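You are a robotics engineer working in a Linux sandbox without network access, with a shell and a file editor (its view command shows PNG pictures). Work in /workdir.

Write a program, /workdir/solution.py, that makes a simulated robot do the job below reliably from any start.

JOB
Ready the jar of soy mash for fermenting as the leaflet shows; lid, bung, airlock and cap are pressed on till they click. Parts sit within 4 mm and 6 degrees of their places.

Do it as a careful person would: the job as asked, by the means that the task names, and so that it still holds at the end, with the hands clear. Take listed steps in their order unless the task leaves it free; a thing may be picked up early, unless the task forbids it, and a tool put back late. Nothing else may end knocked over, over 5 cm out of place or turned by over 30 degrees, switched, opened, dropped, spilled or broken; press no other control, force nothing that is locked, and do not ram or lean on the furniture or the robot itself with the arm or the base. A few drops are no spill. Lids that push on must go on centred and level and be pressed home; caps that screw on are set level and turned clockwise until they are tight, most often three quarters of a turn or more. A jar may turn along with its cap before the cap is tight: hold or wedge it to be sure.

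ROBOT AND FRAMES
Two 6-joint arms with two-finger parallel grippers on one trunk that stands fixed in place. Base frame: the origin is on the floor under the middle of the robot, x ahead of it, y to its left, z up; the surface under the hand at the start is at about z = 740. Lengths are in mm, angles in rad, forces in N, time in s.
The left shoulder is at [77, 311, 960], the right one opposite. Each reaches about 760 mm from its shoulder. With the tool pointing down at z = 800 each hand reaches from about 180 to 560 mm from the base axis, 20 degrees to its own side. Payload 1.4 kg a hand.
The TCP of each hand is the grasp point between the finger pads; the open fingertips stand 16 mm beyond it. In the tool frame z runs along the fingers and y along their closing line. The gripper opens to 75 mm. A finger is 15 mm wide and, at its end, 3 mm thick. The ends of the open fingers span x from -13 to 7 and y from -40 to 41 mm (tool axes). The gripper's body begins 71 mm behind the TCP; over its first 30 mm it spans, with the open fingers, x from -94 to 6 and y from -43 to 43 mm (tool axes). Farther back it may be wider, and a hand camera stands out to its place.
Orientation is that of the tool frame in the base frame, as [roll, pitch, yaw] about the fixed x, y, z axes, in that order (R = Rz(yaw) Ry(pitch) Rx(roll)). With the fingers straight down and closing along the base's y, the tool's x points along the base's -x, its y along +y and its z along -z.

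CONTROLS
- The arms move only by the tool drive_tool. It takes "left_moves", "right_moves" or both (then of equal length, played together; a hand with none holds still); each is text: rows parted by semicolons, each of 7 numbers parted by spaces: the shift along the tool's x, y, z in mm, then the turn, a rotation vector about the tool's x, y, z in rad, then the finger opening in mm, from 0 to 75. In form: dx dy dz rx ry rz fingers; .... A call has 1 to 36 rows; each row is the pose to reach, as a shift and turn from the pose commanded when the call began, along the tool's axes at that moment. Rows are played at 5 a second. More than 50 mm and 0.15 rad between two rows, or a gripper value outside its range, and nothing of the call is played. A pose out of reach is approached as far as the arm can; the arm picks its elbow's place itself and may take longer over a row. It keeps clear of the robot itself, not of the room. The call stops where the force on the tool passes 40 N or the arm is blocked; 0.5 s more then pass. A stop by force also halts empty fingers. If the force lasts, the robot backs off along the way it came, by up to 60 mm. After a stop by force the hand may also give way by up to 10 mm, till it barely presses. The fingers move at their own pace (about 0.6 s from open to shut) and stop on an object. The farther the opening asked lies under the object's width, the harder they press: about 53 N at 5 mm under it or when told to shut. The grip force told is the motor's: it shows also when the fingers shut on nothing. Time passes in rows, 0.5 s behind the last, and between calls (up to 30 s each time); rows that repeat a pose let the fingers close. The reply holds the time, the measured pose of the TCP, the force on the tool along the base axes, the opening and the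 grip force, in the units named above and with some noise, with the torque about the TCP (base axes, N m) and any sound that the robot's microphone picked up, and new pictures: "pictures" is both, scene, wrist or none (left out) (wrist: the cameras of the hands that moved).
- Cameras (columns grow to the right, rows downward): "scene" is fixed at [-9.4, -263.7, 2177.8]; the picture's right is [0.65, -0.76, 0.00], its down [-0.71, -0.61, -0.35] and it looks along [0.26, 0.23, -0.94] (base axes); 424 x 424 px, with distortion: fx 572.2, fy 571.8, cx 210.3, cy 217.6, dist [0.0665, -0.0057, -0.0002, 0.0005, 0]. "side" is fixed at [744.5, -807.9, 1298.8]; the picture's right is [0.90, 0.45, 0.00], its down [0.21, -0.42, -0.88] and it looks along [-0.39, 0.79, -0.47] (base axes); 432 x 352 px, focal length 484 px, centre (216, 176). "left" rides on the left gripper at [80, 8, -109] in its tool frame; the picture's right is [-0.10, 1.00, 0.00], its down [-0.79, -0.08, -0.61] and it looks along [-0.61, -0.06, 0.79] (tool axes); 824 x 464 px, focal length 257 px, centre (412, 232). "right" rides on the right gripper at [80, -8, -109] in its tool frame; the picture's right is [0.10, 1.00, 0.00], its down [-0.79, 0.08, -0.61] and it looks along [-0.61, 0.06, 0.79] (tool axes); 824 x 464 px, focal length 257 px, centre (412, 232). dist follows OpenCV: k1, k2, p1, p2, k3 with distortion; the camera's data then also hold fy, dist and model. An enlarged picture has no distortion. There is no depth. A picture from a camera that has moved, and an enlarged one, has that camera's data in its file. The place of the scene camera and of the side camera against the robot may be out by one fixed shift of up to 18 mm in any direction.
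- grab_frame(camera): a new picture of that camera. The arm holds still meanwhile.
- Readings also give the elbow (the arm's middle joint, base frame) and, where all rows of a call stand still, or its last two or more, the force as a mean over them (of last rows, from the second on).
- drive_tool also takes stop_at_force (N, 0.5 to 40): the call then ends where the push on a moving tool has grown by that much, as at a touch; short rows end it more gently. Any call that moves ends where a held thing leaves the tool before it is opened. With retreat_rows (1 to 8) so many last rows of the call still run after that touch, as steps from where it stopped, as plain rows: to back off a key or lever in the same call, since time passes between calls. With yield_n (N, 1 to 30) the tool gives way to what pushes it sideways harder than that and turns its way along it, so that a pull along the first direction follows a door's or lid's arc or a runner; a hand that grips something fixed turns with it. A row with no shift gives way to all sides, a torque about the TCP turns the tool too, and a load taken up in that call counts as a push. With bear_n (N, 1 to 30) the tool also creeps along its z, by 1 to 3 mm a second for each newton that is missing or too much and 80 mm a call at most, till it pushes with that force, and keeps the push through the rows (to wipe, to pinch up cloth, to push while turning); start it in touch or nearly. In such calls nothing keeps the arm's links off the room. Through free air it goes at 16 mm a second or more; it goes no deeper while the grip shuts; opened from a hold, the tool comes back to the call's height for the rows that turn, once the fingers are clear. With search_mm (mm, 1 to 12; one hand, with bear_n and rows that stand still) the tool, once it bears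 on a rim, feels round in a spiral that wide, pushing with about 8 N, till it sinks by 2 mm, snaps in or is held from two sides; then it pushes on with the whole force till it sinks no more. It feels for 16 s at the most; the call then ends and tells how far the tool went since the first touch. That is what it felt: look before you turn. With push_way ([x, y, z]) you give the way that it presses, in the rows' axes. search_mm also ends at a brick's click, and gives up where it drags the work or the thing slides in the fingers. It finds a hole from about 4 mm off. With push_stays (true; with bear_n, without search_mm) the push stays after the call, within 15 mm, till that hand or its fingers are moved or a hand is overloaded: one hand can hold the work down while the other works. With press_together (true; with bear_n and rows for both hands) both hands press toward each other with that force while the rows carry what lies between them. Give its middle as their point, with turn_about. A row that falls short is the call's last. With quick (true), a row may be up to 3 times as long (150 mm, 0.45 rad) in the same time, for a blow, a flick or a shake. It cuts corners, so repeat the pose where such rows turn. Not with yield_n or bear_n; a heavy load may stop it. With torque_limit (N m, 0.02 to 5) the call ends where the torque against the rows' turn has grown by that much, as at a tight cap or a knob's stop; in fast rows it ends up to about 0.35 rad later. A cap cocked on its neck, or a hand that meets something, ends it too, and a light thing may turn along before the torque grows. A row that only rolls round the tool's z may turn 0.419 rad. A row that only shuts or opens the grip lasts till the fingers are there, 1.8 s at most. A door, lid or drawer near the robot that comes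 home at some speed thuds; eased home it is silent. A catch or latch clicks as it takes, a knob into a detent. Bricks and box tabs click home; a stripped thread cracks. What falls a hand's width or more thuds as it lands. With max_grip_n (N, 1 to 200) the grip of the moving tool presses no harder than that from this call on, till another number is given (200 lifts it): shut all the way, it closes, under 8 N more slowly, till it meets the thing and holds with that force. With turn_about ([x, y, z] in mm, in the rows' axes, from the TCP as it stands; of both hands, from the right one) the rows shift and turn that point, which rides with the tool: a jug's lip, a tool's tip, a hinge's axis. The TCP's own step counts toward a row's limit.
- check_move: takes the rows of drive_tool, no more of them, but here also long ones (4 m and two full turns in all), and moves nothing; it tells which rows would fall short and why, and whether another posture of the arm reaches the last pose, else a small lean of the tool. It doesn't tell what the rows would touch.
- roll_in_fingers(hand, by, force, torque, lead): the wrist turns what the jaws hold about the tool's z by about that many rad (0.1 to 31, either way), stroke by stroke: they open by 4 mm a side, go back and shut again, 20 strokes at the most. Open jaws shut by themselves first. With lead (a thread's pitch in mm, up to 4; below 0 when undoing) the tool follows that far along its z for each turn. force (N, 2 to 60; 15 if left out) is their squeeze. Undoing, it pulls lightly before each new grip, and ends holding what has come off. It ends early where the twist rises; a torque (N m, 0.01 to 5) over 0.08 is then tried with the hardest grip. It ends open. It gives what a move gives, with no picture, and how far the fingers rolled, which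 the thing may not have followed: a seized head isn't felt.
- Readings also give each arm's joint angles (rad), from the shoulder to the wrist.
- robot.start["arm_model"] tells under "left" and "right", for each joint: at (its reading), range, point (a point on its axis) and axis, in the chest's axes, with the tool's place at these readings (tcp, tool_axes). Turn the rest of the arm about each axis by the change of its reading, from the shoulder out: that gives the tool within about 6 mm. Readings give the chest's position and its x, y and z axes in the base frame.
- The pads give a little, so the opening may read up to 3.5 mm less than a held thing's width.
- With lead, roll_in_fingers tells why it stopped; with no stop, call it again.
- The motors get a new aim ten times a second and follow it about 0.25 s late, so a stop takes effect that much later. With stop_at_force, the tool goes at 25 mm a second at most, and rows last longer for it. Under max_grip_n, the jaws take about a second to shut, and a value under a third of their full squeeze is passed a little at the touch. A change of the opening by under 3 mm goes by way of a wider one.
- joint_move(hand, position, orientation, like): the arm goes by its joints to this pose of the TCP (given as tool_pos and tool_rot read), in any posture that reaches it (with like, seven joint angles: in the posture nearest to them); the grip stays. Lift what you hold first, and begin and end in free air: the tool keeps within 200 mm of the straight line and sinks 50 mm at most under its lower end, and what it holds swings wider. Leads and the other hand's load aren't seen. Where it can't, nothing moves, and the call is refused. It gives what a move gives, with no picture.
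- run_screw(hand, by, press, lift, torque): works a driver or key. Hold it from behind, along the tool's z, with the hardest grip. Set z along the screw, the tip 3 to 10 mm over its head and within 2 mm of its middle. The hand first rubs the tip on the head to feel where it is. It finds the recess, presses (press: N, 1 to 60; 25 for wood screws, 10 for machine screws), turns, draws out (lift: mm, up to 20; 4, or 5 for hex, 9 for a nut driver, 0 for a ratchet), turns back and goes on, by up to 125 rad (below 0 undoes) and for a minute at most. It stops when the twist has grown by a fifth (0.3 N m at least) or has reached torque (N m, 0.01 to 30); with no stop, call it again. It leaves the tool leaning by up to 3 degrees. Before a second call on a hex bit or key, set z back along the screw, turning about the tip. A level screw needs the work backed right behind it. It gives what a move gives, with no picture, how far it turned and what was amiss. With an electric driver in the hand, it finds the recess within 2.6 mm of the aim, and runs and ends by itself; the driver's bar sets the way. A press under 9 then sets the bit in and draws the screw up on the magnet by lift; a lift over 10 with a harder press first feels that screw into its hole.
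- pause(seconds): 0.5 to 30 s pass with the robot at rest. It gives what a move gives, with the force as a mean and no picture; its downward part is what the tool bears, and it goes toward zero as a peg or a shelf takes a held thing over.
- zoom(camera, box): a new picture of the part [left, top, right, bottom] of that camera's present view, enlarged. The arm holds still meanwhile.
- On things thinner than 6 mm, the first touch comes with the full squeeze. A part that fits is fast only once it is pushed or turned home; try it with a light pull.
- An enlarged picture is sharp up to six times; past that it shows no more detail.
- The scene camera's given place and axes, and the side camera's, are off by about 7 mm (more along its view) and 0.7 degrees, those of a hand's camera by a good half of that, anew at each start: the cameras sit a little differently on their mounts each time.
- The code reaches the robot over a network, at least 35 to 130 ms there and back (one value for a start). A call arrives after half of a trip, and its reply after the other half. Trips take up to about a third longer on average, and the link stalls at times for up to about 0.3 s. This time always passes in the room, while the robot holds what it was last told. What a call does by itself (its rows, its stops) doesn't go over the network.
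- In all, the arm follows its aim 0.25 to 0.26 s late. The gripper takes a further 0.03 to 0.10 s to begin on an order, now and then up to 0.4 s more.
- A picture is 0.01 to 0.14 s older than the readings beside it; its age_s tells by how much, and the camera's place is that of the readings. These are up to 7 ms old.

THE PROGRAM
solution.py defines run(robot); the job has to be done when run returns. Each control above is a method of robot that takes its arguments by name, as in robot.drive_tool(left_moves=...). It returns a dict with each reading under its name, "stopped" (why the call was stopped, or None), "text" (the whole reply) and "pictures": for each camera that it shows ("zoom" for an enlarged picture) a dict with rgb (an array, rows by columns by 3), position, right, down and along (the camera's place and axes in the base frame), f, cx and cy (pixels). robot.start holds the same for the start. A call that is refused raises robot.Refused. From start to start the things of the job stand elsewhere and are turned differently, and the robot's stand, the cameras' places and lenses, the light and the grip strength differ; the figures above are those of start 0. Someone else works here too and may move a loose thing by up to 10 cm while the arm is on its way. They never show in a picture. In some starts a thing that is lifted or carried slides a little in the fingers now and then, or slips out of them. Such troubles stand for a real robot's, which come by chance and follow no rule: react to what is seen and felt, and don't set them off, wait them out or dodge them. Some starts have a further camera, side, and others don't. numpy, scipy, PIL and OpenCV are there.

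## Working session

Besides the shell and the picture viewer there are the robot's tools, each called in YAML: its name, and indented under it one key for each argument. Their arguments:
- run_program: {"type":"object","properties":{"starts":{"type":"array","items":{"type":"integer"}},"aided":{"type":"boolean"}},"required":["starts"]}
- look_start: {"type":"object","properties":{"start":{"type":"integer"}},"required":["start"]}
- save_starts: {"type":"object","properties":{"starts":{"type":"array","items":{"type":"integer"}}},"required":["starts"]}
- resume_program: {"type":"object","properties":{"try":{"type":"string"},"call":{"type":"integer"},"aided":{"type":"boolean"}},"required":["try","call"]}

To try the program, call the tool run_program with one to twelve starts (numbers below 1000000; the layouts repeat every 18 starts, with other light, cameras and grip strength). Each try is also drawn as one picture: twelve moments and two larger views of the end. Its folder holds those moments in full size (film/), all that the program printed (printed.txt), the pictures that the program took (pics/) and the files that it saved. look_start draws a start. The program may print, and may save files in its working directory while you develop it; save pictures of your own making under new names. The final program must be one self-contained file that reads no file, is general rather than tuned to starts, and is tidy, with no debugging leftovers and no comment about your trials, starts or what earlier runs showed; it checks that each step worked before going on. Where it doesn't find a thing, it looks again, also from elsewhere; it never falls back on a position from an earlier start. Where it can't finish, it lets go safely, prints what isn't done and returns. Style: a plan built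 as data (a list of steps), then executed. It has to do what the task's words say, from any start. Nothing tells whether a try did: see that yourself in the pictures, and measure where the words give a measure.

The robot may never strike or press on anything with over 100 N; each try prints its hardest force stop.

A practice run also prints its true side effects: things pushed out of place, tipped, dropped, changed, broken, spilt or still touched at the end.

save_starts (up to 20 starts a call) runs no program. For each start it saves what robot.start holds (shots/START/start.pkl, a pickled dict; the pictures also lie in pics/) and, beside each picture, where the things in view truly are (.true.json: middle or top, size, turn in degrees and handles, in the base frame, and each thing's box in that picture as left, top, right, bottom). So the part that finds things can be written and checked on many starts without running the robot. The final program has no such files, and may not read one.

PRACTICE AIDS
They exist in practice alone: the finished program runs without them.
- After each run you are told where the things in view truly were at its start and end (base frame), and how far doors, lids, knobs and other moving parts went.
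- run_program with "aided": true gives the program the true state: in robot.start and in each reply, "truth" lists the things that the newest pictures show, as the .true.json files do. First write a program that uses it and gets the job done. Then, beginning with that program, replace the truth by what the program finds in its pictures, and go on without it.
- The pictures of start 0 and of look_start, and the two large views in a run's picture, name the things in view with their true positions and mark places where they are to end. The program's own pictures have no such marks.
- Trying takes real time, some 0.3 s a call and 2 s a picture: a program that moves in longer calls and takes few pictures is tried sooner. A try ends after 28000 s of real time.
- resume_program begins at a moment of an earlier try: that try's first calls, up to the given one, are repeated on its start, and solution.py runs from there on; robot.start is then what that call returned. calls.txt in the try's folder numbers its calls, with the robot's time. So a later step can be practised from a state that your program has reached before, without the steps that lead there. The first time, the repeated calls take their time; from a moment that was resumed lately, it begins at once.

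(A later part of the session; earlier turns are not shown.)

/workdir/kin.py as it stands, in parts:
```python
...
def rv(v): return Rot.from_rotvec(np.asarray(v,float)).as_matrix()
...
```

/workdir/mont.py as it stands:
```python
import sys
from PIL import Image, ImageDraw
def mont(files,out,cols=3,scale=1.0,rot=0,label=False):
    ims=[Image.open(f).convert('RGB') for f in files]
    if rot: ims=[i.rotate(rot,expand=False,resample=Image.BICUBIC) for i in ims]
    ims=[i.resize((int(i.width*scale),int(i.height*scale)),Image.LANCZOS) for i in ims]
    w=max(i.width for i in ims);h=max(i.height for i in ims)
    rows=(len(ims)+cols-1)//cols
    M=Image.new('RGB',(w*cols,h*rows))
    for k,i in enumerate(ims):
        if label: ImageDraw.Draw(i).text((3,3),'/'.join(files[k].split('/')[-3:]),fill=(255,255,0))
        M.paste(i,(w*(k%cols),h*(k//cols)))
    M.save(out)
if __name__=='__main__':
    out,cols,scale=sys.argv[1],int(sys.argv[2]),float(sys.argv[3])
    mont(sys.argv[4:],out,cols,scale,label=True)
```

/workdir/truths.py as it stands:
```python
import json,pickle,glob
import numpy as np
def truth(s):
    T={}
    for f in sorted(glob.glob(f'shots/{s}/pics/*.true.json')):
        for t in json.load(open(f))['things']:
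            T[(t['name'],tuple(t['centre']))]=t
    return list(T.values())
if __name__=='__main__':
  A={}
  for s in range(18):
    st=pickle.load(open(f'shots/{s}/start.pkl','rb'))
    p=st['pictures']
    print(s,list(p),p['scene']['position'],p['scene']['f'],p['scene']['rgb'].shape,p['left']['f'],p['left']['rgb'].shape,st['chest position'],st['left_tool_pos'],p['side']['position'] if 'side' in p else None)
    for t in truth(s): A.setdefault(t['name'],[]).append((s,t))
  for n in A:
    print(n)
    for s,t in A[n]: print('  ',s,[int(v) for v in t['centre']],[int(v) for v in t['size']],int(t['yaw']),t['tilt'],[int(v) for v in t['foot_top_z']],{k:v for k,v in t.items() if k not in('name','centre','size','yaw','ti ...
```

run_program:
  starts: [0,6]
  aided: true

```text
start 0: the program ran to its end; ended at 71 s after 92 calls; force stops 0; side effects: none; picture: runs/004_start0/film.png
truly, at the start (base frame, mm): mash jar middle [522.0, 8.0, 800.0], turned 4.0 degrees; pressing plate middle [556.0, 442.0, 773.0], turned -173.0 degrees; stoneware weight middle [421.0, 416.0, 758.0], turned -91.0 degrees; stoneware weight middle [560.0, 283.0, 758.0], turned 146.0 degrees; sealing ring middle [487.0, 173.0, 753.0], turned 4.0 degrees; airlock float middle [476.0, -343.0, 764.0], turned 13.0 degrees; dial thermometer middle [482.0, -261.0, 766.0], turned -126.0 degrees; jar lid middle [521.0, -130.0, 765.0], turned -90.0 degrees; bored bung middle [338.0, -178.0, 751.0], turned 48.0 degrees; airlock middle [614.0, -285.0, 773.0], turned -167.0 degrees; airlock cap middle [393.0, -260.0, 757.0], turned 87.0 degrees; weight board middle [480.0, 321.0, 745.0], turned -91.0 degrees; airlock board middle [483.0, -210.0, 765.0], turned -90.0 degrees
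truly, at the end (base frame, mm): mash jar middle [522.0, 8.0, 800.0], turned 4.0 degrees; pressing plate middle [556.0, 442.0, 773.0], turned -173.0 degrees; stoneware weight middle [421.0, 416.0, 758.0], turned -91.0 degrees; stoneware weight middle [560.0, 283.0, 758.0], turned 146.0 degrees; sealing ring middle [487.0, 173.0, 753.0], turned 4.0 degrees; airlock float middle [476.0, -343.0, 764.0], turned 13.0 degrees; dial thermometer middle [482.0, -261.0, 766.0], turned -126.0 degrees; jar lid middle [521.0, -130.0, 765.0], turned -90.0 degrees; bored bung middle [338.0, -178.0, 751.0], turned 48.0 degrees; airlock middle [614.0, -285.0, 773.0], turned -167.0 degrees; airlock cap middle [393.0, -260.0, 757.0], turned 87.0 degrees; weight board middle [480.0, 321.0, 745.0], turned -91.0 degrees; airlock board middle [483.0, -210.0, 765.0], turned -90.0 degrees
real 135.5786988735199

start 6: the program ran to its end; ended at 80 s after 92 calls; force stops 0; side effects: none; picture: runs/004_start6/film.png
truly, at the start (base frame, mm): mash jar middle [515.0, -14.0, 800.0], turned -69.0 degrees; pressing plate middle [595.0, 288.0, 771.0], turned -5.0 degrees; stoneware weight middle [423.0, 335.0, 758.0], turned -90.0 degrees; stoneware weight middle [423.0, 245.0, 758.0], turned -90.0 degrees; sealing ring middle [518.0, 165.0, 754.0], turned -90.0 degrees; airlock float middle [329.0, -188.0, 754.0], turned -127.0 degrees; dial thermometer middle [578.0, -482.0, 756.0], turned 106.0 degrees; jar lid middle [555.0, -194.0, 765.0], turned 171.0 degrees; bored bung middle [366.0, -306.0, 754.0], turned 93.0 degrees; airlock middle [451.0, -297.0, 783.0], turned 133.0 degrees; airlock cap middle [404.0, -405.0, 754.0], turned -108.0 degrees; weight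 board middle [483.0, 240.0, 745.0], turned -90.0 degrees; airlock board middle [483.0, -260.0, 765.0], turned -90.0 degrees
truly, at the end (base frame, mm): mash jar middle [515.0, -14.0, 800.0], turned -69.0 degrees; pressing plate middle [595.0, 288.0, 771.0], turned -5.0 degrees; stoneware weight middle [480.0, 315.0, 758.0], turned -91.0 degrees; stoneware weight middle [423.0, 245.0, 758.0], turned -90.0 degrees; sealing ring middle [518.0, 165.0, 754.0], turned -90.0 degrees; airlock float middle [329.0, -188.0, 754.0], turned -127.0 degrees; dial thermometer middle [578.0, -482.0, 756.0], turned 106.0 degrees; jar lid middle [555.0, -194.0, 765.0], turned 171.0 degrees; bored bung middle [366.0, -306.0, 754.0], turned 93.0 degrees; airlock middle [451.0, -297.0, 783.0], turned 133.0 degrees; airlock cap middle [404.0, -405.0, 754.0], turned -108.0 degrees; weight board middle [483.0, 240.0, 745.0], turned -90.0 degrees; airlock board middle [483.0, -260.0, 765.0], turned -90.0 degrees
real 141.48748111724854
```

```bash
cd /workdir; ls runs; d=$(ls -d runs/*start0 | tail -1); ls $d/pics | grep png | tr '\n' ' '; python3 mont.py /tmp/a.png 4 0.6 $d/pics/*zoom.png
```

```text
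002_start0
003_start0
004_start0
004_start6
000_left.png 000_right.png 000_scene.png 000_side.png 003_right.png 004_zoom.png 008_right.png 009_zoom.png 012_right.png 013_zoom.png 017_right.png 018_zoom.png 021_right.png 022_zoom.png 026_right.png 027_zoom.png 030_right.png 031_zoom.png 035_right.png 036_zoom.png 039_right.png 040_zoom.png 044_right.png 045_zoom.png 048_right.png 049_zoom.png 053_right.png 054_zoom.png 057_right.png 058_zoom.png 062_right.png 063_zoom.png 069_left.png 070_zoom.png 074_left.png 075_zoom.png 078_left.png 079_zoom.png 083_left.png 084_zoom.png 087_left.png 088_zoom.png 092_left.png 093_zoom.png 096_left.png 097_zoom.png 101_left.png 102_zoom.png 
```

View /tmp/a.png

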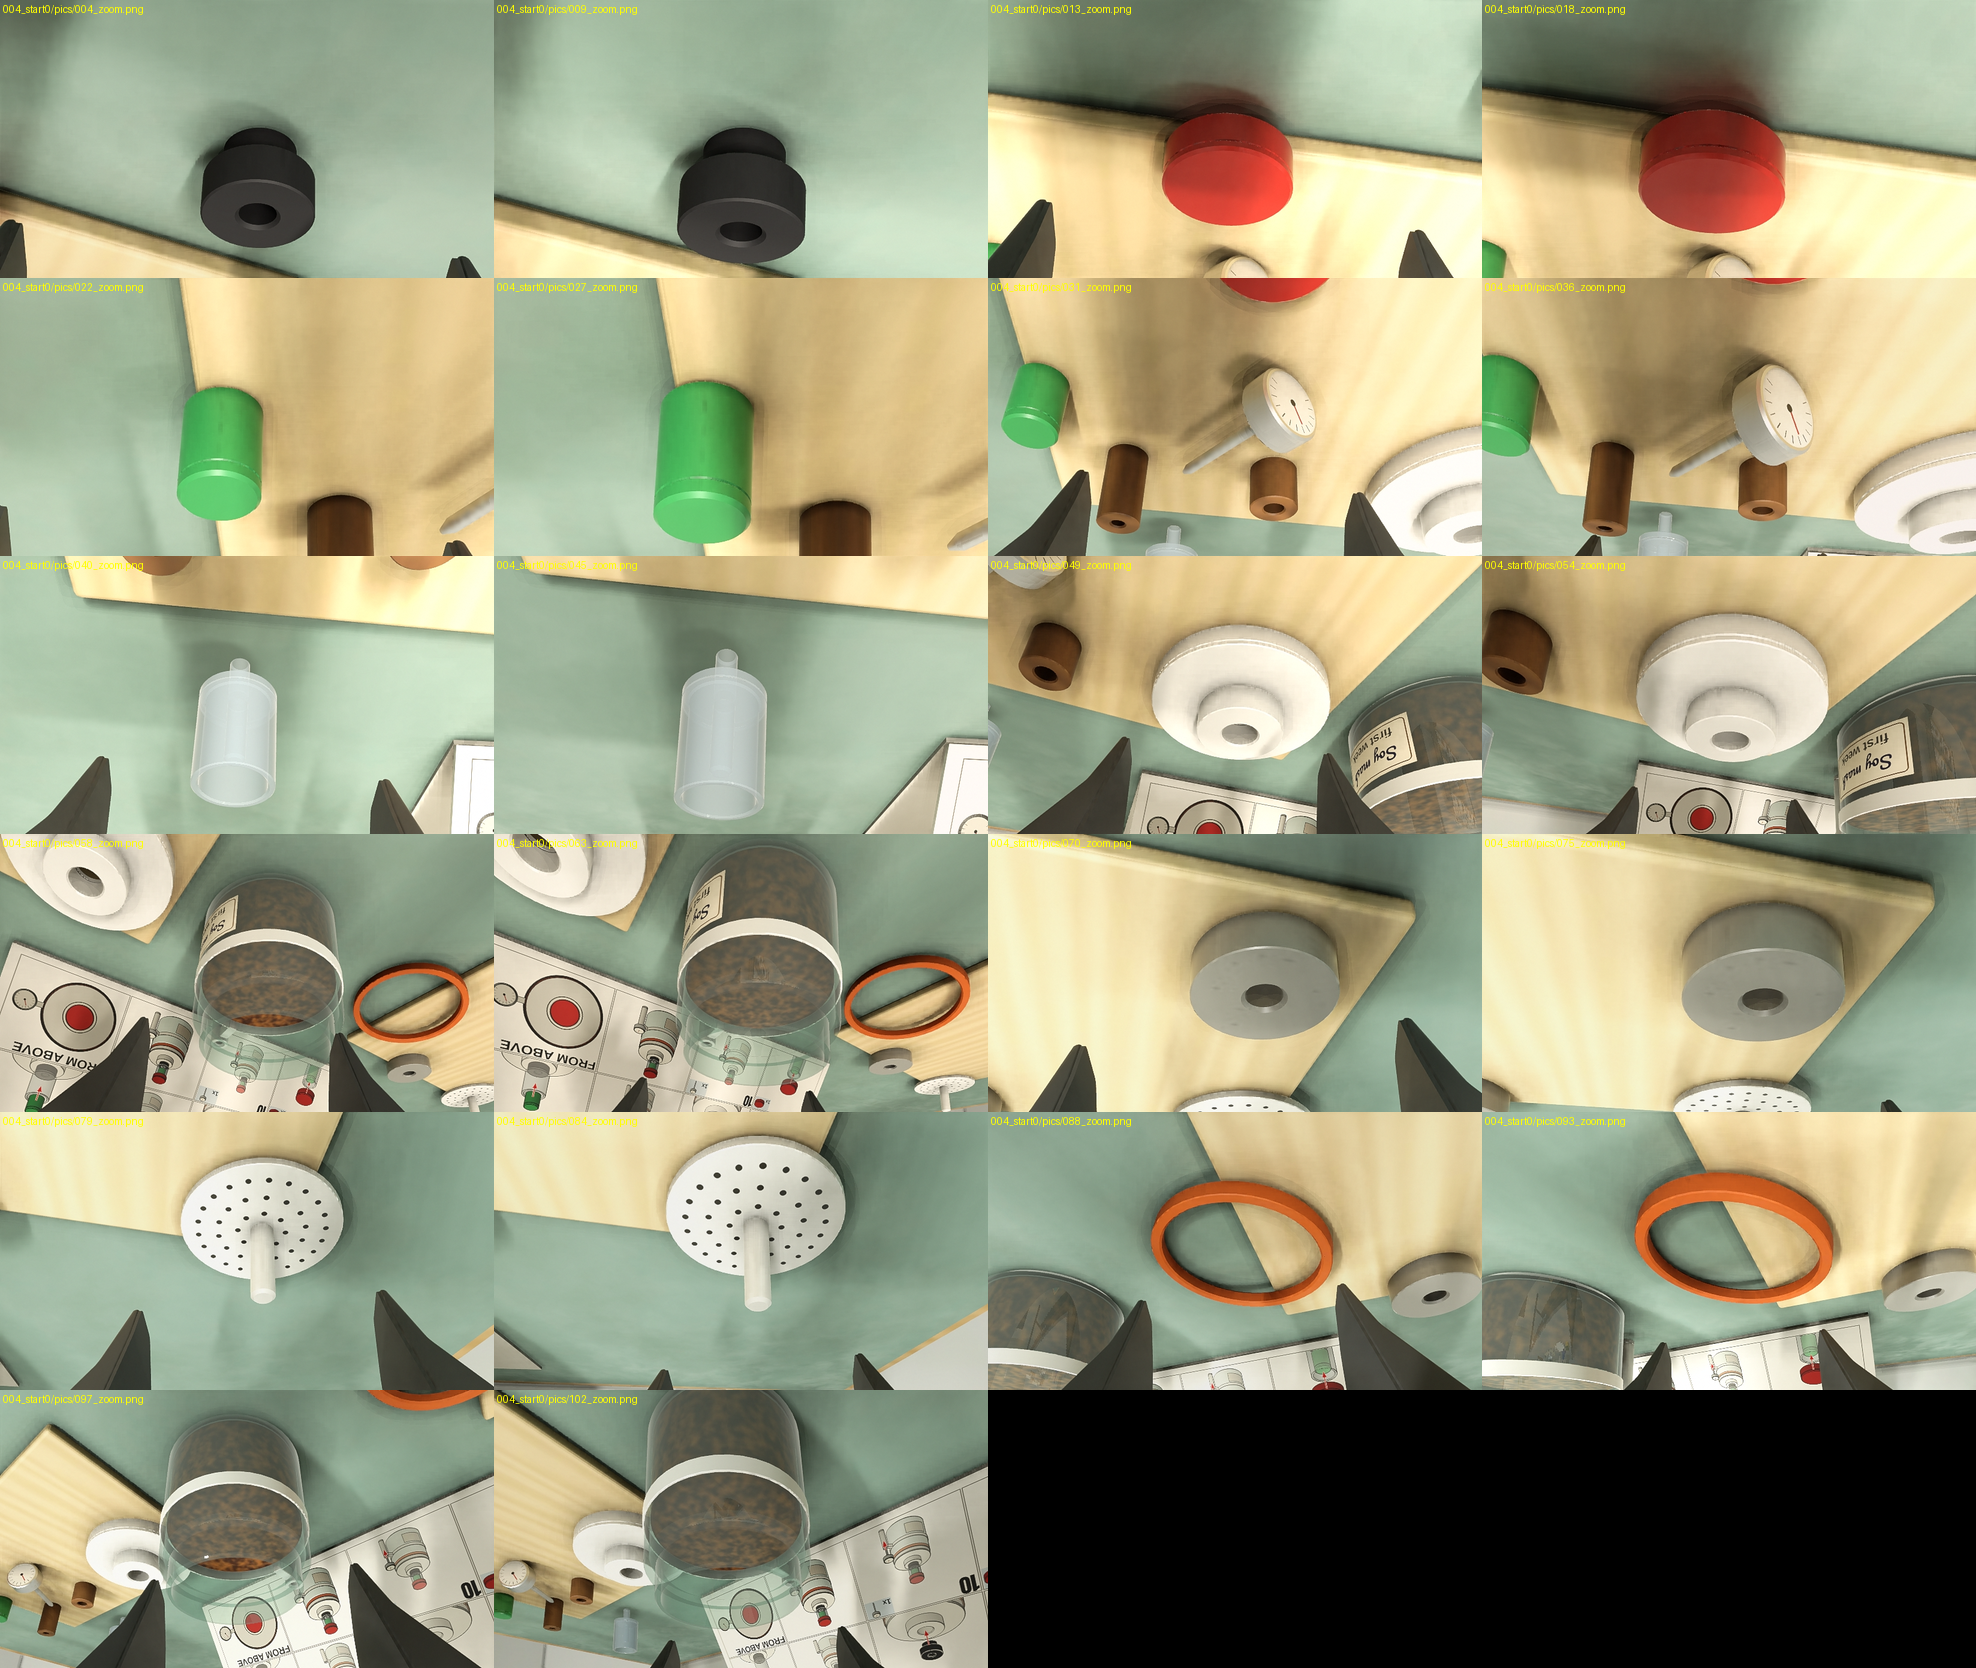

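```bash
cd /workdir; python3 -c "
from mont import mont
p='runs/004_start0/pics/%03d_zoom.png';q='runs/004_start6/pics/%03d_zoom.png'
mont([p%45,p%54,p%36,p%102,q%9,q%63,q%18,q%84],'/tmp/a.png',2,1.1,rot=180)
"
```

```text
(no output)
```

View /tmp/a.png

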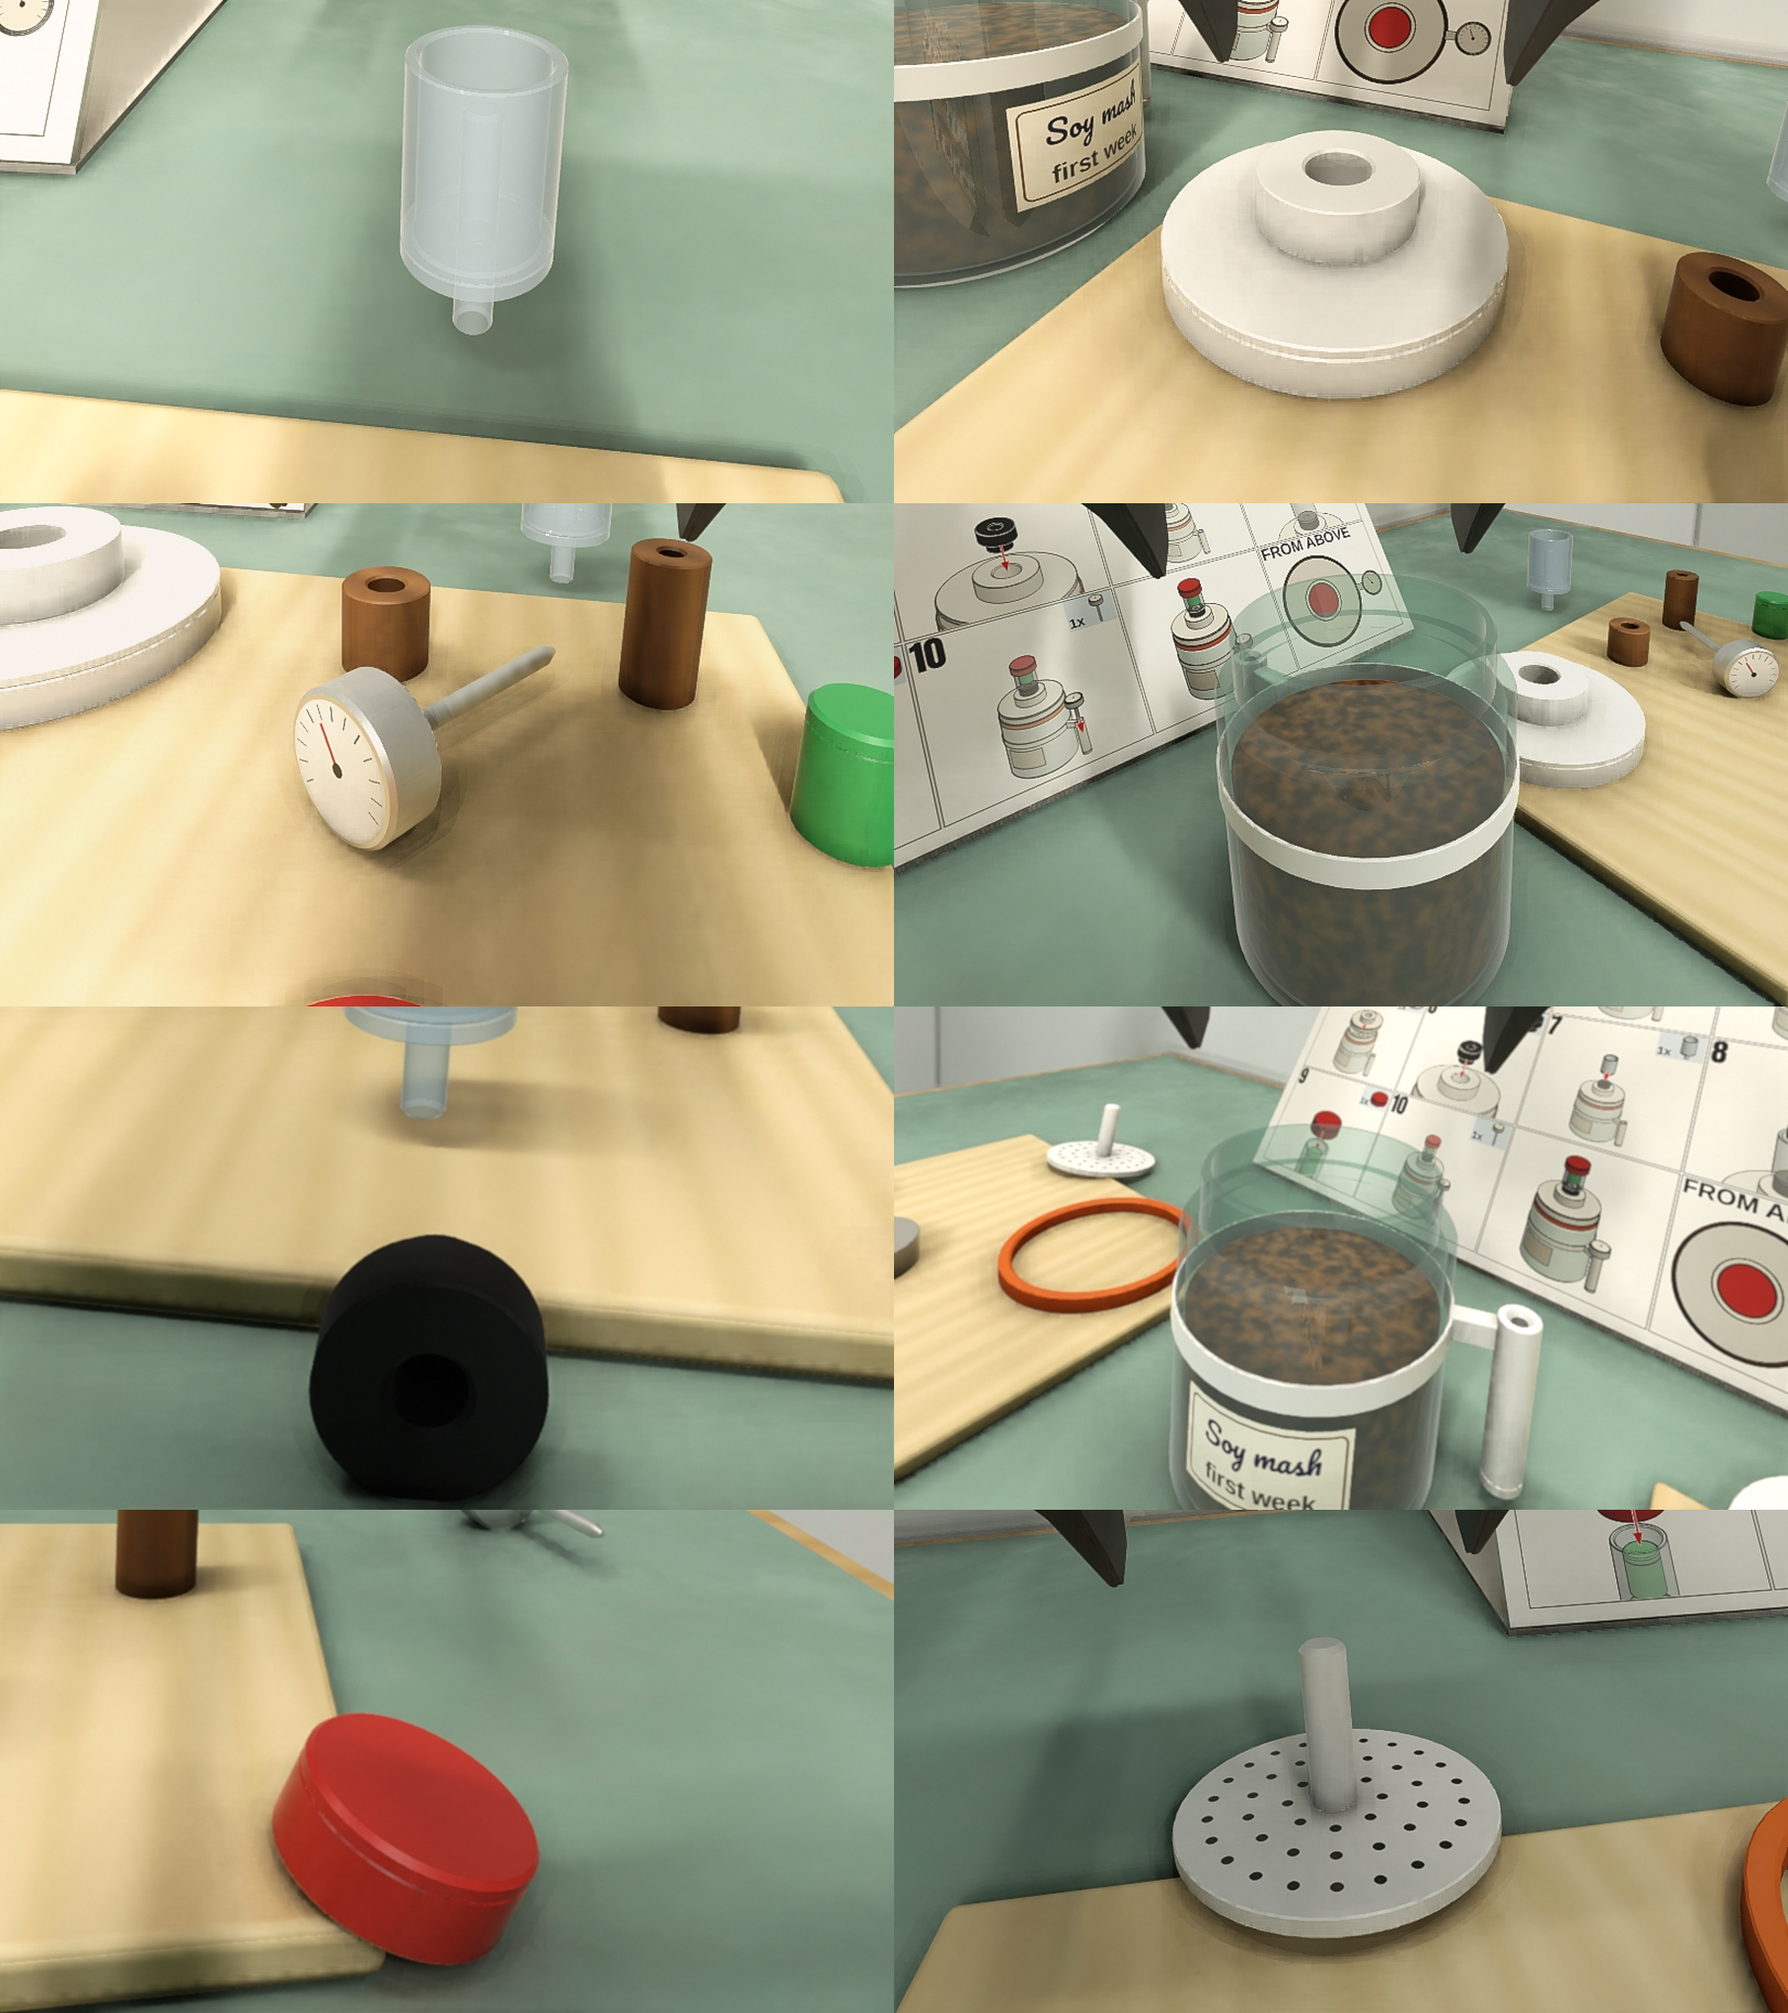

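```bash
cd /workdir; cat > vis.py <<'E'
import cv2
import numpy as np
from scipy.ndimage import gaussian_filter1d
from kin import rv,logr
UP=np.array([0.,0.,1.])
def unit(v): return v/np.linalg.norm(v,axis=-1,keepdims=True)
def frame_of(axis):
    x=unit(np.cross([0.,1,0] if abs(axis[1])<0.9 else [1.,0,0],axis))
    return np.column_stack([x,np.cross(axis,x),axis])
class View:
    def __init__(s,pic):
        s.rgb=np.asarray(pic['rgb'],np.float32)
        s.pos=np.array(pic['position'],float)
        u,_,vt=np.linalg.svd(np.array([pic['right'],pic['down'],pic['along']],float).T)
        s.rot=u@vt
        s.f,s.centre=float(pic['f']),np.array([pic['cx'],pic['cy']],float)-0.5
        s.size=np.array(s.rgb.shape[1::-1])
        s.blocked=None
    def project(s,pts):
        c=(pts-s.pos)@s.rot
        d=np.maximum(c[...,2],1e-3)
        return c[...,:2]/d[...,None]*s.f+s.centre,d
    def ray(s,uv):
        uv=np.asarray(uv,float)
        return np.concatenate([(uv-s.centre)/s.f,np.ones(uv.shape[:-1]+(1,))],-1)@s.rot.T
    def sample(s,uv,img=None):
        m=uv.reshape(uv.shape[0],-1,2).astype(np.float32)
        out=cv2.remap(s.rgb if img is None else img,m,None,cv2.INTER_LINEAR,borderMode=cv2.BORDER_REPLICATE)
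        return out.reshape(uv.shape[:-1]+(-1,))
class Shape:
    CELL=0.25
    def __init__(s,outline,solid=None,skip=()):
        s.outline=np.array(outline,float);s.skip=skip
        solid=s.outline if solid is None else np.array(solid,float)
        s.radius=max(solid[:,0].max(),s.outline[:,0].max());s.height=max(solid[:,1].max(),s.outline[:,1].max())
        g=np.zeros((int(s.height/s.CELL)+9,int(s.radius/s.CELL)+5),np.uint8)
        cv2.fillPoly(g,[np.round((solid+[0,1])/s.CELL*16).astype(np.int32)],1,shift=4)
        s.grid=cv2.erode(g,np.ones((3,3),np.uint8)).astype(bool)
    def inside(s,local):
        r=np.minimum(np.hypot(local[...,0],local[...,1])/s.CELL+0.5,s.grid.shape[1]-1).astype(int)
        z=np.clip((local[...,2]+1)/s.CELL+0.5,0,s.grid.shape[0]-1).astype(int)
        return s.grid[z,r]
    def edges(s,base,axis,eye,step):
        F=frame_of(axis);e=(eye-base)@F
        er,ea=np.hypot(e[0],e[1]),np.arctan2(e[1],e[0])
        o=s.outline;d=np.diff(o,axis=0);nr=unit(np.c_[d[:,1],-d[:,0]])
        P,T,I,O=[],[],[],[]
        def faces(k,a,r,z): return nr[k,0]*(er*np.cos(a-ea)-r)+nr[k,1]*(e[2]-z)>0
        for k,(r,z) in enumerate(o):
            if r>0.01 and k not in s.skip:
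                n=max(16,int(2*np.pi*r/step));a=ea+np.arange(n)*2*np.pi/n
                f0,f1=faces(max(k-1,0),a,r,z),faces(min(k,len(d)-1),a,r,z)
                a,rim=a[f0|f1],(f0^f1)[f0|f1]
                P.append(np.c_[r*np.cos(a),r*np.sin(a),z+0*a]);T.append(np.c_[-np.sin(a),np.cos(a),0*a]);I.append(np.c_[k+0*a,0*a]);O.append(rim)
            if k<len(d) and nr[k,0]>0.2 and np.hypot(*d[k])>1.9:
                c=(r-nr[k,1]/nr[k,0]*(e[2]-z))/er
                if abs(c)<0.98:
                    n=max(1,int(np.hypot(*d[k])/step));t=(np.arange(n)+0.5)/n
                    for a in (ea+np.arccos(c),ea-np.arccos(c)):
                        rr=r+t*d[k,0]
                        P.append(np.c_[rr*np.cos(a),rr*np.sin(a),z+t*d[k,1]]);T.append(np.tile(unit(np.array([d[k,0]*np.cos(a),d[k,0]*np.sin(a),d[k,1]])),(n,1)));I.append(np.c_[k+0*t,t]);O.append(np.ones(n,bool))
        P,T,I,O=np.vstack(P),np.vstack(T),np.vstack(I),np.concatenate(O)
        L=np.hypot(2*s.radius,s.height)
        t=np.linspace(0.8**.5,L**.5,60)**2
        ok=~s.inside(P[:,None]+unit(e-P)[:,None]*t[:,None]).any(1)
        return base+P[ok]@F.T,T[ok]@F.T,I[ok],O[ok]
def image_edges(view,P,T):
    uv,depth=view.project(P);t=view.project(P+0.2*T)[0]-uv
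    L=np.linalg.norm(t,axis=1);t/=np.maximum(L,1e-9)[:,None]
    n=np.c_[-t[:,1],t[:,0]]
    ok=(uv>3).all(1)&(uv<view.size-4).all(1)&(depth>20)
    if view.blocked is not None: ok&=~view.blocked(P)
    c=(uv-view.centre)/view.f
    grad=np.c_[n,-(n*c).sum(1)]*(view.f/depth)[:,None]@view.rot.T
    return uv,n,grad,ok,L/(0.2*view.f/depth)
def find_edges(view,uv,n,reach):
    h=max(0.5,reach/12);m=int(reach/h)+4
    s=np.arange(-m,m+1)*h;t=np.linspace(-1,1,5)*max(2,reach/4)
    tan=np.c_[n[:,1],-n[:,0]]
    prof=view.sample(uv[:,None,None]+s[None,:,None,None]*n[:,None,None]+t[None,None,:,None]*tan[:,None,None]).mean(2)
    sig=max(0.9/h,1.0)
    g=np.linalg.norm(gaussian_filter1d(prof,sig,axis=1,order=1),axis=2)*sig*2.5
    a,b,c=g[:,:-2],g[:,1:-1],g[:,2:]
    off=s[1:-1]+h*np.clip(0.5*(a-c)/np.minimum(a-2*b+c,-1e-6),-.5,.5)
    w=((b>=a)&(b>c)&(abs(off)<=reach))*b**2/(b**2+25**2)
    k=np.argmax(w*np.sqrt(b)*np.exp(-0.5*(off/(0.6*reach))**2),1);i=np.arange(len(uv))
    return off[i,k],w[i,k]
def robust(J,r,w,scale,prior,pull=None):
    x=np.zeros(J.shape[1]);pull=0*x if pull is None else pull
    for sc in (2*scale,1.4*scale,scale,scale):
        ww=w/(1+((r-J@x)/sc)**2)**2
        H=J.T@(J*ww[:,None])+prior
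        x=np.linalg.solve(H,J.T@(ww*r)+prior@pull)
    return x,H
def fit(shape,base,axis,views,reaches=(16,10,6,4,3,2.5),tilt=0.3,shift=30.):
    base,axis=np.array(base,float),np.array(axis,float);b0,a0=base.copy(),axis.copy()
    for reach in reaches:
        Js,rs,ws=[],[],[];mid=base+axis*shape.height/2;F=frame_of(axis)
        for v in views:
            P,T,I,O=shape.edges(base,axis,v.pos,max(np.linalg.norm(mid-v.pos)/v.f*4,shape.radius/25))
            uv,n,g,ok,L=image_edges(v,P,T)
            if ok.sum()<8: continue
            off,w=find_edges(v,uv[ok],n[ok],reach)
            Js.append(np.c_[g[ok],np.cross(P[ok]-mid,g[ok])@F[:,:2]]);rs.append(off);ws.append(w*L[ok].clip(0,1)*np.where(O[ok],1,0.3))
        if not Js: return None
        J,r,w=np.vstack(Js),np.concatenate(rs),np.concatenate(ws)
        prior=np.diag(np.r_[[shift**-2.]*3,[tilt**-2.]*2])*reach**2
        x,H=robust(J,r,w,reach/3,prior,np.r_[b0+a0*shape.height/2-mid,np.cross(axis,a0)@F[:,:2]])
        axis=rv(F[:,:2]@x[3:])@axis;base=mid+x[:3]-axis*shape.height/2
    e=abs(r-J@x)
    return base,axis,float(((e<1.2)&(w>0.03)).mean())
def draw(img,view,shape,base,axis,col=(255,0,255),step=None):
    P,T,I,O=shape.edges(base,axis,view.pos,step or np.linalg.norm(base-view.pos)/view.f*7)
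    uv,n,g,ok,L=image_edges(view,P,T)
    for p,o in zip(uv[ok],O[ok]): cv2.circle(img,tuple(int(x) for x in np.round(p*8)),6,col if o else (0,0,255),-1,cv2.LINE_AA,3)
def locate(shape,base,axis,view,radius,scales=(0.9,1,1.1)):
    dist=np.linalg.norm(base-view.pos);k=min(1,45/(view.f*max(shape.radius,20)/dist))
    img=cv2.GaussianBlur(cv2.resize(view.rgb,None,fx=k,fy=k,interpolation=cv2.INTER_AREA),(0,0),1.0)
    gx,gy=cv2.Sobel(img,-1,1,0)/8,cv2.Sobel(img,-1,0,1)/8
    xx,yy,xy=(gx*gx).sum(2),(gy*gy).sum(2),(gx*gy).sum(2)
    den=xx+yy+5**2
    C,S=cv2.GaussianBlur((xx-yy)/den,(0,0),0.8),cv2.GaussianBlur(2*xy/den,(0,0),0.8)
    R=int(radius*view.f/dist*k)+1;pad=R+2
    C,S=(cv2.copyMakeBorder(m,pad,pad,pad,pad,cv2.BORDER_CONSTANT) for m in (C,S))
    best=(-9,)
    for sc in scales:
        mid=base+axis*shape.height/2;mid=view.pos+(mid-view.pos)*sc;b=mid-axis*shape.height/2
        P,T,I,O=shape.edges(b,axis,view.pos,dist/view.f/k*2.5)
        uv,n,g,ok,L=image_edges(view,P,T);w=(L.clip(0,1)*np.where(O,1,0.3))[ok]
        if ok.sum()<8: continue
        score=np.zeros((2*R+1,2*R+1),np.float32)
        for (x,y),(nx,ny),wi in zip(np.round((uv[ok]+.5)*k-.5).astype(int)+2,n[ok],w):
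            score+=wi*((nx*nx-ny*ny)*C[y:y+2*R+1,x:x+2*R+1]+2*nx*ny*S[y:y+2*R+1,x:x+2*R+1])
        y,x=np.unravel_index(score.argmax(),score.shape);s=score[y,x]/w.sum()
        if s>best[0]:
            c,d=view.project(mid)
            best=(s,view.pos+view.ray(c+np.array([x-R,y-R])/k)*d-axis*shape.height/2)
    return best
E
cat > shapes.py <<'E'
from vis import Shape
O={
'pressing plate':[(0,0),(41.5,0),(41.5,5),(6,5),(6,46),(5,47),(0,47)],
'stoneware weight':[(7.5,0),(27,0),(27,16),(7.5,16),(7.5,0)],
'sealing ring':[(48,0),(54,0),(54,9),(48,9),(48,0)],
'jar lid':[(10.5,10),(48,10),(48,0),(52.5,0),(52.5,13),(51.5,14),(24,14),(24,30),(10.5,30),(10.5,10)],
'bored bung':[(5,0),(10,0),(10,10),(15,10),(15,22),(5,22),(5,0)],
'airlock':[(0,0),(4.5,0),(4.5,18),(17,18),(17,66),(14,66),(14,21),(0,21)],
'airlock float':[(0,0),(11,0),(11,27),(10,28),(0,28)],
'airlock cap':[(0,10),(18,10),(18,0),(21,0),(21,13),(20,14),(0,14)],
'dial thermometer':[(0,0),(1,0),(2.5,3),(2.5,55),(16,55),(16,67),(15,68),(0,68)],
'mash jar':[(54.3,66),(54.3,75)],
}
S={k:Shape(v) for k,v in O.items()}
S['mash jar']=Shape(O['mash jar'],solid=[(0,0),(53,0),(53,75),(0,75)])
E
cat > load.py <<'E'
import pickle,glob,json,re,numpy as np
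from PIL import Image
from vis import *
def shots(run):
    L=[e for e in pickle.load(open(f'runs/{run}/log.pkl','rb')) if 'shot' in e]
    F=[f for f in sorted(glob.glob(f'runs/{run}/pics/*.png')) if '/000_' not in f]
    assert len(L)==len(F),(len(L),len(F))
    for e,f in zip(L,F):
        e['view']=View(dict(e['shot'],rgb=np.array(Image.open(f).convert('RGB'))));e['file']=f
    return L
def true_pose(t,S):
    c=np.array(t['centre'],float);n=t['name']
    if n=='mash jar':
        y=np.radians(t['yaw']);return np.r_[c[:2]-16.5*np.array([np.cos(y),np.sin(y)]),740],UP
    return c-UP*S[n].height/2,UP
def sheet(ims,out,cols,scale,rot=True):
    ims=[cv2.resize(np.ascontiguousarray(i[::-1,::-1] if rot else i),None,fx=scale,fy=scale,interpolation=cv2.INTER_AREA if scale<1 else cv2.INTER_CUBIC) for i in ims]
    h=max(i.shape[0] for i in ims);w=max(i.shape[1] for i in ims)
    M=np.zeros((h*((len(ims)+cols-1)//cols),w*cols,3),np.uint8)
    for k,i in enumerate(ims): M[h*(k//cols):h*(k//cols)+i.shape[0],w*(k%cols):w*(k%cols)+i.shape[1]]=i
    Image.fromarray(M).save(out)
E
cat > t1.py <<'E'
from load import *
from shapes import S
import time
from truths import truth
np.set_printoptions(suppress=True,precision=1,linewidth=200)
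ims=[];out=[]
for s in (0,6):
  T={}
  for t in truth(s): T.setdefault(t['name'],t)
  for e in shots(f'004_start{s}'):
    if 'name' not in e: continue
    n=e['name'];t=[t for t in truth(s) if t['name']==n][0];v=e['view']
    b,a=true_pose(t,S);t0=time.time()
    cands=[a] if t['tilt']<15 else [rv([0,0,y])@rv([0,np.radians(t['tilt']),0])@a for y in np.arange(18)*np.pi/9]
    mid=b+a*S[n].height/2
    sc,b1,a1=max((locate(S[n],mid-a*S[n].height/2,a,v,25)+(a,) for a in cands),key=lambda x:x[0])
    b2,a2,q=fit(S[n],b1,a1,[v])
    print(s,n,'%.2f %.2f'%(sc,q),b2+a2*S[n].height/2-mid,np.degrees(a2[:2]),t['tilt'],'%.1f'%(time.time()-t0))
    im=v.rgb.astype(np.uint8).copy();draw(im,v,S[n],b2,a2);ims.append(im);out.append((s,n,e['file'],b2,a2))
pickle.dump(out,open('fits004.pkl','wb'))
sheet(ims[1::2],'/tmp/a.png',4,0.6)
E
python3 t1.py
```

```text
0 bored bung 0.72 0.61 [8.6 8.2 5.2] [-2.5 -2. ] 0 0.2
0 bored bung 0.63 0.66 [6.4 4.1 9.3] [-1.9 -0. ] 0 0.2
0 airlock cap 0.70 0.90 [ 9.1 -0.4  5.8] [-2.4  0.3] 0 0.2
0 airlock cap 0.60 0.91 [ 7.2 -3.1  8.4] [-2.6  0.8] 0 0.2
0 airlock float 0.79 0.86 [ 9.9 -7.2  5.1] [-2.2  1.1] 0 0.1
0 airlock float 0.73 0.88 [ 7.3 -8.4  8.1] [-2.2  1.6] 0 0.1
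0 dial thermometer 0.47 0.49 [ 8.7 -0.2  3.4] [-45.7  34.6] 90 2.2
0 dial thermometer 0.44 0.46 [ 5.2 -3.   7.2] [-45.   35.4] 90 2.2
0 airlock 0.57 0.69 [ 7.9 -3.8  8. ] [-4.9  0.6] 0 0.2
0 airlock 0.52 0.63 [ 6.6 -6.1  9.6] [-4.6  1.1] 0 0.2
0 jar lid 0.77 0.62 [6.2 6.3 8.3] [-2.4 -0.5] 0 0.2
0 jar lid 0.69 0.60 [ 5.1  4.3 10.6] [-2.7 -0.1] 0 0.1
0 mash jar 0.92 0.66 [ 1.4 13.2  2.8] [3.3 0.1] 0 0.1
0 mash jar 0.90 0.69 [ 1.7  5.3 10.1] [-0.1  1.3] 0 0.1
0 stoneware weight 0.81 0.73 [-0.1 10.3  1.6] [-1.1 -2.6] 0 0.1
0 stoneware weight 0.82 0.81 [-0.7 10.9  2. ] [-0.9 -2.5] 0 0.1
0 pressing plate 0.74 0.72 [2.5 7.8 2.1] [ 0.1 -2.3] 0 0.1
0 pressing plate 0.75 0.72 [2.  7.3 2.9] [-0.  -2.2] 0 0.1
0 sealing ring 0.79 0.35 [16.   3.1 -8.7] [-0.1 -1.3] 9 0.1
0 sealing ring 0.76 0.35 [15.3  2.5 -6.5] [-1.9 -2.7] 9 0.1
0 mash jar 0.87 0.75 [0.4 0.9 1.2] [ 1.4 -2.2] 0 0.1
0 mash jar 0.87 0.68 [0.9 0.8 1.5] [ 1.2 -2.1] 0 0.1
6 bored bung 0.66 0.56 [ -0.2   1.  -15.7] [-56.7  -2.6] 90 1.6
6 bored bung 0.62 0.52 [  3.4   0.6 -15.8] [-57.   -1.6] 90 1.6
6 airlock cap 0.75 0.87 [  3.5   4.  -16.9] [  0.6 -22.8] 22 2.1
6 airlock cap 0.72 0.87 [  6.    4.2 -16.1] [  0.7 -22.8] 22 1.8
6 airlock float 0.83 0.51 [  1.1  -4.7 -16.4] [0.4 0.1] 0 0.2
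6 airlock float 0.69 0.57 [  6.1  -3.6 -17.2] [-0.  -0.8] 0 0.2
6 dial thermometer 0.52 0.70 [  2.5   2.9 -16.8] [54.2 18.7] 90 2.5
6 dial thermometer 0.47 0.71 [  5.4   2.9 -16.3] [54. 19.] 90 2.2
6 airlock 0.55 0.71 [  0.3   1.7 -16.1] [ 4.1 -0.2] 0 0.2
6 airlock 0.51 0.58 [  3.2   1.8 -16.4] [ 3.8 -0.3] 0 0.2
6 jar lid 0.70 0.62 [ -1.2  -1.2 -14.7] [4.9 0.6] 0 0.2
6 jar lid 0.64 0.58 [  1.2  -1.2 -14.9] [3.5 0.1] 0 0.2
6 mash jar 0.74 0.58 [ -0.6 -10.1 -18.3] [-7.4  0.7] 0 0.1
6 mash jar 0.54 0.53 [ -1.5  -8.  -22.3] [4.3 1.7] 0 0.1
6 stoneware weight 0.78 0.71 [2.8 4.6 4.6] [-3.7  0.1] 0 0.2
6 stoneware weight 0.22 0.12 [-6.1 -6.7  0.1] [ 3.5 -1.4] 0 0.1
6 pressing plate 0.59 0.61 [2.4 1.4 5.9] [6.2 0.6] 11 0.1
6 pressing plate 0.53 0.36 [6.6 1.2 0.6] [3.7 0.5] 11 0.1
6 sealing ring 0.91 0.61 [ 3.8 -3.2  5.8] [-3.3  1.6] 0 0.2
6 sealing ring 0.91 0.60 [ 2.6 -2.8  6. ] [-3.4  1.7] 0 0.2
6 mash jar 0.85 0.69 [  1.8 -11.7  -0.7] [3.9 0.9] 0 0.1
6 mash jar 0.85 0.65 [  0.1 -10.    2.3] [3.2 1.2] 0 0.1
```

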